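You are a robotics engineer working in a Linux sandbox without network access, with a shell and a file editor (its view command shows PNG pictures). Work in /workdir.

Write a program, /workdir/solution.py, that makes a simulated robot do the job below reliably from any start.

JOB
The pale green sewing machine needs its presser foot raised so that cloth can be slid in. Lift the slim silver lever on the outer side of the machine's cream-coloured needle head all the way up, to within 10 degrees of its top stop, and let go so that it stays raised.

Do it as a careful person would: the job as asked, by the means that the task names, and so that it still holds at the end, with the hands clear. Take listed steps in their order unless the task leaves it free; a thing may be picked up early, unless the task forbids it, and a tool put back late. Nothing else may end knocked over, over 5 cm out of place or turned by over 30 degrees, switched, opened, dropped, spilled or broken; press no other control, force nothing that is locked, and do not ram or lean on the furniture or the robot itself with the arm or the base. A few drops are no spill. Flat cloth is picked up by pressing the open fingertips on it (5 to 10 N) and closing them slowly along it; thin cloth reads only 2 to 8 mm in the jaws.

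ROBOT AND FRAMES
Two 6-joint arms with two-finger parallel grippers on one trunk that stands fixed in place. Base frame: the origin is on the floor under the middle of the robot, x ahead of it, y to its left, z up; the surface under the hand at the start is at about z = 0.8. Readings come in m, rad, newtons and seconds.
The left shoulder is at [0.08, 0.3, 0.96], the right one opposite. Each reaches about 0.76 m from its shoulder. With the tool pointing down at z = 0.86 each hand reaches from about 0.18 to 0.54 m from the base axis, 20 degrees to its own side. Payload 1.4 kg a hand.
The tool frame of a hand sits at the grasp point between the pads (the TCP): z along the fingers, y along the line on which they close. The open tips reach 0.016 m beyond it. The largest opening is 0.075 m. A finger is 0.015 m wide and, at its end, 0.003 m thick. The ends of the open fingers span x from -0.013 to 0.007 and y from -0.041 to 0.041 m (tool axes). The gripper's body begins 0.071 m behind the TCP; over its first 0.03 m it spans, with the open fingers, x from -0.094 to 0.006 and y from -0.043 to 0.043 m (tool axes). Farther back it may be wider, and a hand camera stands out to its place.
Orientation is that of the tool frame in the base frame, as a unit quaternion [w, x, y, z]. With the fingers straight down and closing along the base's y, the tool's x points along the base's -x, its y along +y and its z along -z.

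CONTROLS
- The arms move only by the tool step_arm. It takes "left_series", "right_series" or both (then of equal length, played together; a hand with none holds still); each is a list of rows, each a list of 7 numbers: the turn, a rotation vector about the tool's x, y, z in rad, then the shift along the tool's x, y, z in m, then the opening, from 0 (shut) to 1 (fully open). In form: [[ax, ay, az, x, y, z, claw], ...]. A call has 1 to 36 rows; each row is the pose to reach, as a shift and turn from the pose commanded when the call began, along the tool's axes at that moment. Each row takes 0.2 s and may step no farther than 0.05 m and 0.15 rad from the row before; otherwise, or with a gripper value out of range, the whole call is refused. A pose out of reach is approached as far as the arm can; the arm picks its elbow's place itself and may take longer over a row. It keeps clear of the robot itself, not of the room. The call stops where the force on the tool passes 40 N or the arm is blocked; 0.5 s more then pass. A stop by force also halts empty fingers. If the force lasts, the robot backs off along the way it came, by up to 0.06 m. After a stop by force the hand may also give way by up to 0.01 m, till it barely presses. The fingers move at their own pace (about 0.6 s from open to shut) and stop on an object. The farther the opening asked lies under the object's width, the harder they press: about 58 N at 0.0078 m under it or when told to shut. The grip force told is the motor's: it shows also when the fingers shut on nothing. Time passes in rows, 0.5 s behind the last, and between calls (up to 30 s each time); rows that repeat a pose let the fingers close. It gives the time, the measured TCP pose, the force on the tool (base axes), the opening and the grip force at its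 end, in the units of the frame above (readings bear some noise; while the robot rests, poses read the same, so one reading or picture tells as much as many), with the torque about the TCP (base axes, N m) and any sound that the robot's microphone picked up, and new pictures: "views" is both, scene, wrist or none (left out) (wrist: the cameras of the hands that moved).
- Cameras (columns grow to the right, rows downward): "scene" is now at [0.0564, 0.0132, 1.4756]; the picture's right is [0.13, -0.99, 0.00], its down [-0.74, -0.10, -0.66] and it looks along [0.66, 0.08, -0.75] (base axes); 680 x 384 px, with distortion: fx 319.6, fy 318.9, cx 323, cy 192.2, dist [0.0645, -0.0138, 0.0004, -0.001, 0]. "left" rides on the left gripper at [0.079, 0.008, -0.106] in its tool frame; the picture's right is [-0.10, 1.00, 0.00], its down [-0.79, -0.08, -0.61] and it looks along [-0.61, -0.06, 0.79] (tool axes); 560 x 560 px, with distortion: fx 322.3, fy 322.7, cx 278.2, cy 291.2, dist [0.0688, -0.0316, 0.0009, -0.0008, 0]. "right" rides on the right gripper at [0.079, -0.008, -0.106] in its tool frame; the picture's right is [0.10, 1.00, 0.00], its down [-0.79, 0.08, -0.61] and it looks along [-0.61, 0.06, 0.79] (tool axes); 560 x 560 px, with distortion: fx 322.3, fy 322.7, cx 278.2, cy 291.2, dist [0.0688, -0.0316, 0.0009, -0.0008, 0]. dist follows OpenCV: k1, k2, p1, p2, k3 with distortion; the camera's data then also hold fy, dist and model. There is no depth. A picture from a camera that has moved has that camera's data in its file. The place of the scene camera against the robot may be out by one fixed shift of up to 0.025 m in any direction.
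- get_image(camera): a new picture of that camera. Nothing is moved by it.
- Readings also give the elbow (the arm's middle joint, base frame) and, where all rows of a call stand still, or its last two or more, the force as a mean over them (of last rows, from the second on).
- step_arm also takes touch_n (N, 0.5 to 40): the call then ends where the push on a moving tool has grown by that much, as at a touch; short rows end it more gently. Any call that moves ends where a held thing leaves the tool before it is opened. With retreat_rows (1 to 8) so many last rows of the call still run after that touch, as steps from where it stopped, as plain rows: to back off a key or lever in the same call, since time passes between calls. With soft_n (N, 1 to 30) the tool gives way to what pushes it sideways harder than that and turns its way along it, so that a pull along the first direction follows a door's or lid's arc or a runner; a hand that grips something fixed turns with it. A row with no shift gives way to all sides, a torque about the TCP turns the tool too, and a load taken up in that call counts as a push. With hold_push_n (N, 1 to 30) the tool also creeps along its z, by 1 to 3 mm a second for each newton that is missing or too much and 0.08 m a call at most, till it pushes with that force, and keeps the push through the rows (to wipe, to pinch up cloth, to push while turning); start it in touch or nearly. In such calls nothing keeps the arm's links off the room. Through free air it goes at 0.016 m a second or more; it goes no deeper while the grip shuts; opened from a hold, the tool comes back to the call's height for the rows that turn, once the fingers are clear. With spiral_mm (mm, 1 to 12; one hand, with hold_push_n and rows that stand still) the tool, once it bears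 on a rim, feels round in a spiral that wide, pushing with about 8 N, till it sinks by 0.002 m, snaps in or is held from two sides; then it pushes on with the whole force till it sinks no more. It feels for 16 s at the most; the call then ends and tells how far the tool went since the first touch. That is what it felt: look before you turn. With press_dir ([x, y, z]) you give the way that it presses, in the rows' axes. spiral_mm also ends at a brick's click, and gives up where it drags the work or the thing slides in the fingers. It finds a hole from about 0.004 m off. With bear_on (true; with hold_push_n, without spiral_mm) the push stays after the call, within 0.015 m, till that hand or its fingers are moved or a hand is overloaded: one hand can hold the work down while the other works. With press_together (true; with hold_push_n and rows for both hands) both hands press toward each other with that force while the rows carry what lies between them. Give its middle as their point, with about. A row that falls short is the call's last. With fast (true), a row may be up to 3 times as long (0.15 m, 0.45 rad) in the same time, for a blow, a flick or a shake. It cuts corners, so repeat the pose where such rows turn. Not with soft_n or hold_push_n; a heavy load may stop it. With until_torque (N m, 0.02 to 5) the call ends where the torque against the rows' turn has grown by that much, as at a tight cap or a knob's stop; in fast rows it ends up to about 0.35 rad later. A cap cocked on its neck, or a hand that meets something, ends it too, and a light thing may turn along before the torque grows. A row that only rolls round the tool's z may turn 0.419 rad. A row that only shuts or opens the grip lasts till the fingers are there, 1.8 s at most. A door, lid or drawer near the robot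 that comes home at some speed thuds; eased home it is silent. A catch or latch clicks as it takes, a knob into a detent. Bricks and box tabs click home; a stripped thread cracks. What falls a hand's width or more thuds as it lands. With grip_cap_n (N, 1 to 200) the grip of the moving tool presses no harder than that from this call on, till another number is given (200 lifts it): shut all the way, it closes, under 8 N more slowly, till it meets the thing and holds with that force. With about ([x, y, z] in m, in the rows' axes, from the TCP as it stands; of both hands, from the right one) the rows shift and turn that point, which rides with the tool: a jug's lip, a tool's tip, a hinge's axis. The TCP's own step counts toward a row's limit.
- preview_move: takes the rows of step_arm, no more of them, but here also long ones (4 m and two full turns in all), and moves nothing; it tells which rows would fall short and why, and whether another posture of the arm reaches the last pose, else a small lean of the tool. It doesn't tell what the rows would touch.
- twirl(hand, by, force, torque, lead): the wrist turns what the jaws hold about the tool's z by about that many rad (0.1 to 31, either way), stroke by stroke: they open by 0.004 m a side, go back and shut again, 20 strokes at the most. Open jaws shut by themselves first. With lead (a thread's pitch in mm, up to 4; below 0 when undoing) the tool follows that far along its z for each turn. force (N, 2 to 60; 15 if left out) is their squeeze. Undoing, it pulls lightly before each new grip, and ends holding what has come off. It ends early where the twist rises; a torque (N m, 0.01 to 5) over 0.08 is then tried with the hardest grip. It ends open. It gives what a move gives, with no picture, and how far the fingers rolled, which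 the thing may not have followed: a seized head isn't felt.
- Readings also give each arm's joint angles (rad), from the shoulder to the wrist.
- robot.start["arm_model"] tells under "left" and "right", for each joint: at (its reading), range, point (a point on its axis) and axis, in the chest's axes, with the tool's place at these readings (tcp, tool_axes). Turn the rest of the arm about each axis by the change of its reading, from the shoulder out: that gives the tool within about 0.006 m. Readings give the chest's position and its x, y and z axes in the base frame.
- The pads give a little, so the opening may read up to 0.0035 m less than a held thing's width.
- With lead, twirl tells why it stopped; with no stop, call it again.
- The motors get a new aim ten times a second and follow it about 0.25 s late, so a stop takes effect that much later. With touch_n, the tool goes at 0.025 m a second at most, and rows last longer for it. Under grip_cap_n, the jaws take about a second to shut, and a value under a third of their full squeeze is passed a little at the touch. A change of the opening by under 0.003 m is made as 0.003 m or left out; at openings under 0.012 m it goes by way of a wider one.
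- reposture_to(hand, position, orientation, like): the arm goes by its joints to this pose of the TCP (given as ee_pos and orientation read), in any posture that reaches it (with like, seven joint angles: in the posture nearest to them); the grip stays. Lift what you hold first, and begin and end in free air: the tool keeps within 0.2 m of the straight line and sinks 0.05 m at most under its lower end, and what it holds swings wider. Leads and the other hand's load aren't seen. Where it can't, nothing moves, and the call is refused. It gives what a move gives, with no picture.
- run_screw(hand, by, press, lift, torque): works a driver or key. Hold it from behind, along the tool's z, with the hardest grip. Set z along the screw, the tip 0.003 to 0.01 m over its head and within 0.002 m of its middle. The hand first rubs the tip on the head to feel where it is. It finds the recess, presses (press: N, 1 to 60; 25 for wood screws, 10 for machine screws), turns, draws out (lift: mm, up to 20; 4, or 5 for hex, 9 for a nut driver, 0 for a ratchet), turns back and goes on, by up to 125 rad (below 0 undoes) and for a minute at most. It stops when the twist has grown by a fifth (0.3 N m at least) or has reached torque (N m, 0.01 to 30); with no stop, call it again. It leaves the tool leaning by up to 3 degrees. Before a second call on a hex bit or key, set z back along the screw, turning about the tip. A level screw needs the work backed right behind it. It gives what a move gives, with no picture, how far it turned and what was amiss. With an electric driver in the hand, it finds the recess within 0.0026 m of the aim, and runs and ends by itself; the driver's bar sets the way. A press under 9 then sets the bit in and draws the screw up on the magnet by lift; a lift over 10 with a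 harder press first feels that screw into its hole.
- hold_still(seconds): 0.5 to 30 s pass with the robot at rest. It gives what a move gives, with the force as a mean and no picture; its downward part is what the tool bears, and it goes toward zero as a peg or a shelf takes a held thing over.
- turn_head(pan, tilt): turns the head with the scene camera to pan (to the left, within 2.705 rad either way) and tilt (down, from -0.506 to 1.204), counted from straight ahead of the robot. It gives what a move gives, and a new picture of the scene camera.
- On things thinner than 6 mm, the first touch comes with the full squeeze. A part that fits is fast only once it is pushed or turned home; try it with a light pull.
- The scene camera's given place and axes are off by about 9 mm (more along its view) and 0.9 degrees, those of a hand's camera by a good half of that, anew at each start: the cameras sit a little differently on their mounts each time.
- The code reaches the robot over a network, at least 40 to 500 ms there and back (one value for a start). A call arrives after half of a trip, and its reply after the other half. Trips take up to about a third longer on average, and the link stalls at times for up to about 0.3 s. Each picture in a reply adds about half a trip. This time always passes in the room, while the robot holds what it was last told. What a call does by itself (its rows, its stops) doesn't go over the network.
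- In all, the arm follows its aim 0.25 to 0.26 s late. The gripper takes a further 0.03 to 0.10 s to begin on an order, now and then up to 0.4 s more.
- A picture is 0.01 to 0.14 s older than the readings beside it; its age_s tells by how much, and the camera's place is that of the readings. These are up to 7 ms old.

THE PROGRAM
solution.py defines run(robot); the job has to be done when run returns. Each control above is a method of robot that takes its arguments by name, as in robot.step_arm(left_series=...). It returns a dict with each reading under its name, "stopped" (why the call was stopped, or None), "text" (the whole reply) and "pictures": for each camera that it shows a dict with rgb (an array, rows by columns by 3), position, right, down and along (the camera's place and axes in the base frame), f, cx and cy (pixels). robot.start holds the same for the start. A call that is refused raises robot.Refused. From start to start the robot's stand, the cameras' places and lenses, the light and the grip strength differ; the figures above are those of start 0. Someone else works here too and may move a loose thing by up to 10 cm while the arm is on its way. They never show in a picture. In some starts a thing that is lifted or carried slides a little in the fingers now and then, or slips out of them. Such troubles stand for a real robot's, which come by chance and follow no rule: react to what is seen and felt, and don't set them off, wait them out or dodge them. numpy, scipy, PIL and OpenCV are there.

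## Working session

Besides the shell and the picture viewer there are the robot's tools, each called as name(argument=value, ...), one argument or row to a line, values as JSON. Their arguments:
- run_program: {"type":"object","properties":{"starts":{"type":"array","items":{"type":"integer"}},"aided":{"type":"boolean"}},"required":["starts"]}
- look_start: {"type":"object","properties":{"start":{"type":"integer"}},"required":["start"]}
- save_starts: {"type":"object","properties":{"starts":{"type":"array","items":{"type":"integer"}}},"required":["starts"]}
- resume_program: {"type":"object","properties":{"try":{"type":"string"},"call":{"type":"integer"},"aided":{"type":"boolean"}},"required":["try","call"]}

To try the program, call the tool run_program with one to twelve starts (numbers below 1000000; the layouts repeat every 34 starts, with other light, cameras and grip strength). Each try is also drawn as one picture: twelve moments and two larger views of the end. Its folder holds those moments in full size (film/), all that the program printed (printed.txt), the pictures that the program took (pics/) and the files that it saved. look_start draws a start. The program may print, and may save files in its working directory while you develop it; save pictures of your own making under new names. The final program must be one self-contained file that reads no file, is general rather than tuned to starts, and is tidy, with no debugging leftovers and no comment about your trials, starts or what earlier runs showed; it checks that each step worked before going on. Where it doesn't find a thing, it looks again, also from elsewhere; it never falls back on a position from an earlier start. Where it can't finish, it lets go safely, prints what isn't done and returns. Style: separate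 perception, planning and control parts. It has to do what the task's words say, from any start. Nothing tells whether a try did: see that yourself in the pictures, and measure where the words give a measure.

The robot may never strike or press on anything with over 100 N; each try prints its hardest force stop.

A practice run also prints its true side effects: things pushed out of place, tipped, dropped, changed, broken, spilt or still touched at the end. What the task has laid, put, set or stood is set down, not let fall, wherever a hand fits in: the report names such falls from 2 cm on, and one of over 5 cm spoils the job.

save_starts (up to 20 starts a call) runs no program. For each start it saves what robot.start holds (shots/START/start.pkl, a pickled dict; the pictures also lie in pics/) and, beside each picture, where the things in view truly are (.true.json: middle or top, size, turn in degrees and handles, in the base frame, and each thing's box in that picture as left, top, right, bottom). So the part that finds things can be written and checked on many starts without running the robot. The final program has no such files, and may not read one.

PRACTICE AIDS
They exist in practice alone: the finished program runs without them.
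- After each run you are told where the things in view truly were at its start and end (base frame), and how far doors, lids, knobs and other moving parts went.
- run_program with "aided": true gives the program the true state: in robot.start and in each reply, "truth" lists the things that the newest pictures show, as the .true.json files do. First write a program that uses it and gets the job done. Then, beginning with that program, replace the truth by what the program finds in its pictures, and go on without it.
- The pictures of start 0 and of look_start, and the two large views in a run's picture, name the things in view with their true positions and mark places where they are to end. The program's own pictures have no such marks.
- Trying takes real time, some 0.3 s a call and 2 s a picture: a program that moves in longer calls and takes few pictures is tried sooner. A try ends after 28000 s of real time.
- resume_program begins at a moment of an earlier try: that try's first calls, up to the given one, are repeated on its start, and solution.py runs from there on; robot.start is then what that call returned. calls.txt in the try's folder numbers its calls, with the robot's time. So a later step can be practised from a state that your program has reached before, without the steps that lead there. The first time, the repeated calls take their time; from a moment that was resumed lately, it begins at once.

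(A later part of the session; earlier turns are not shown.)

View /workdir/runs/012_start998877/film.png

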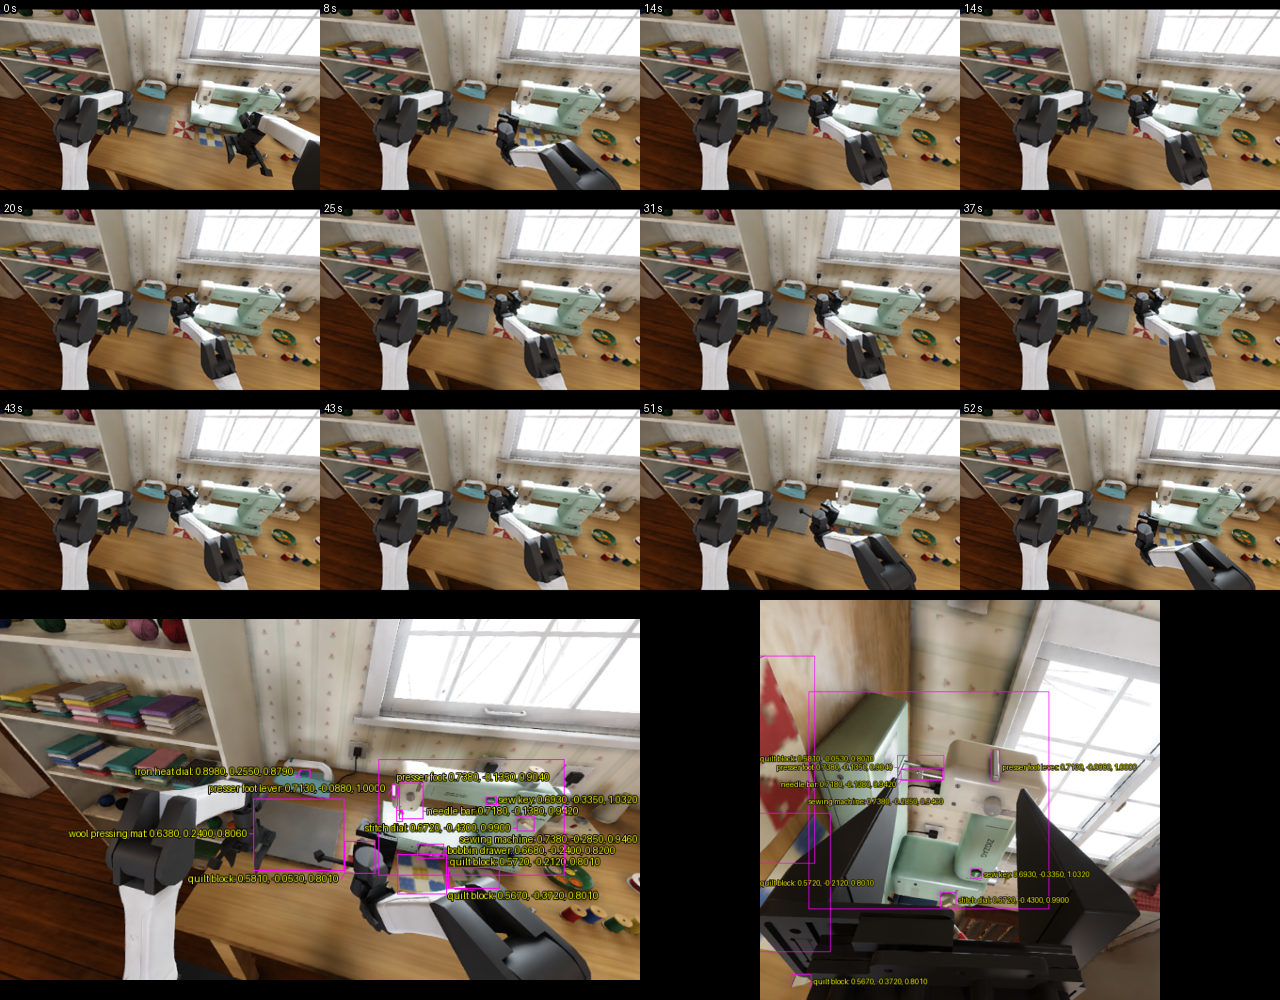

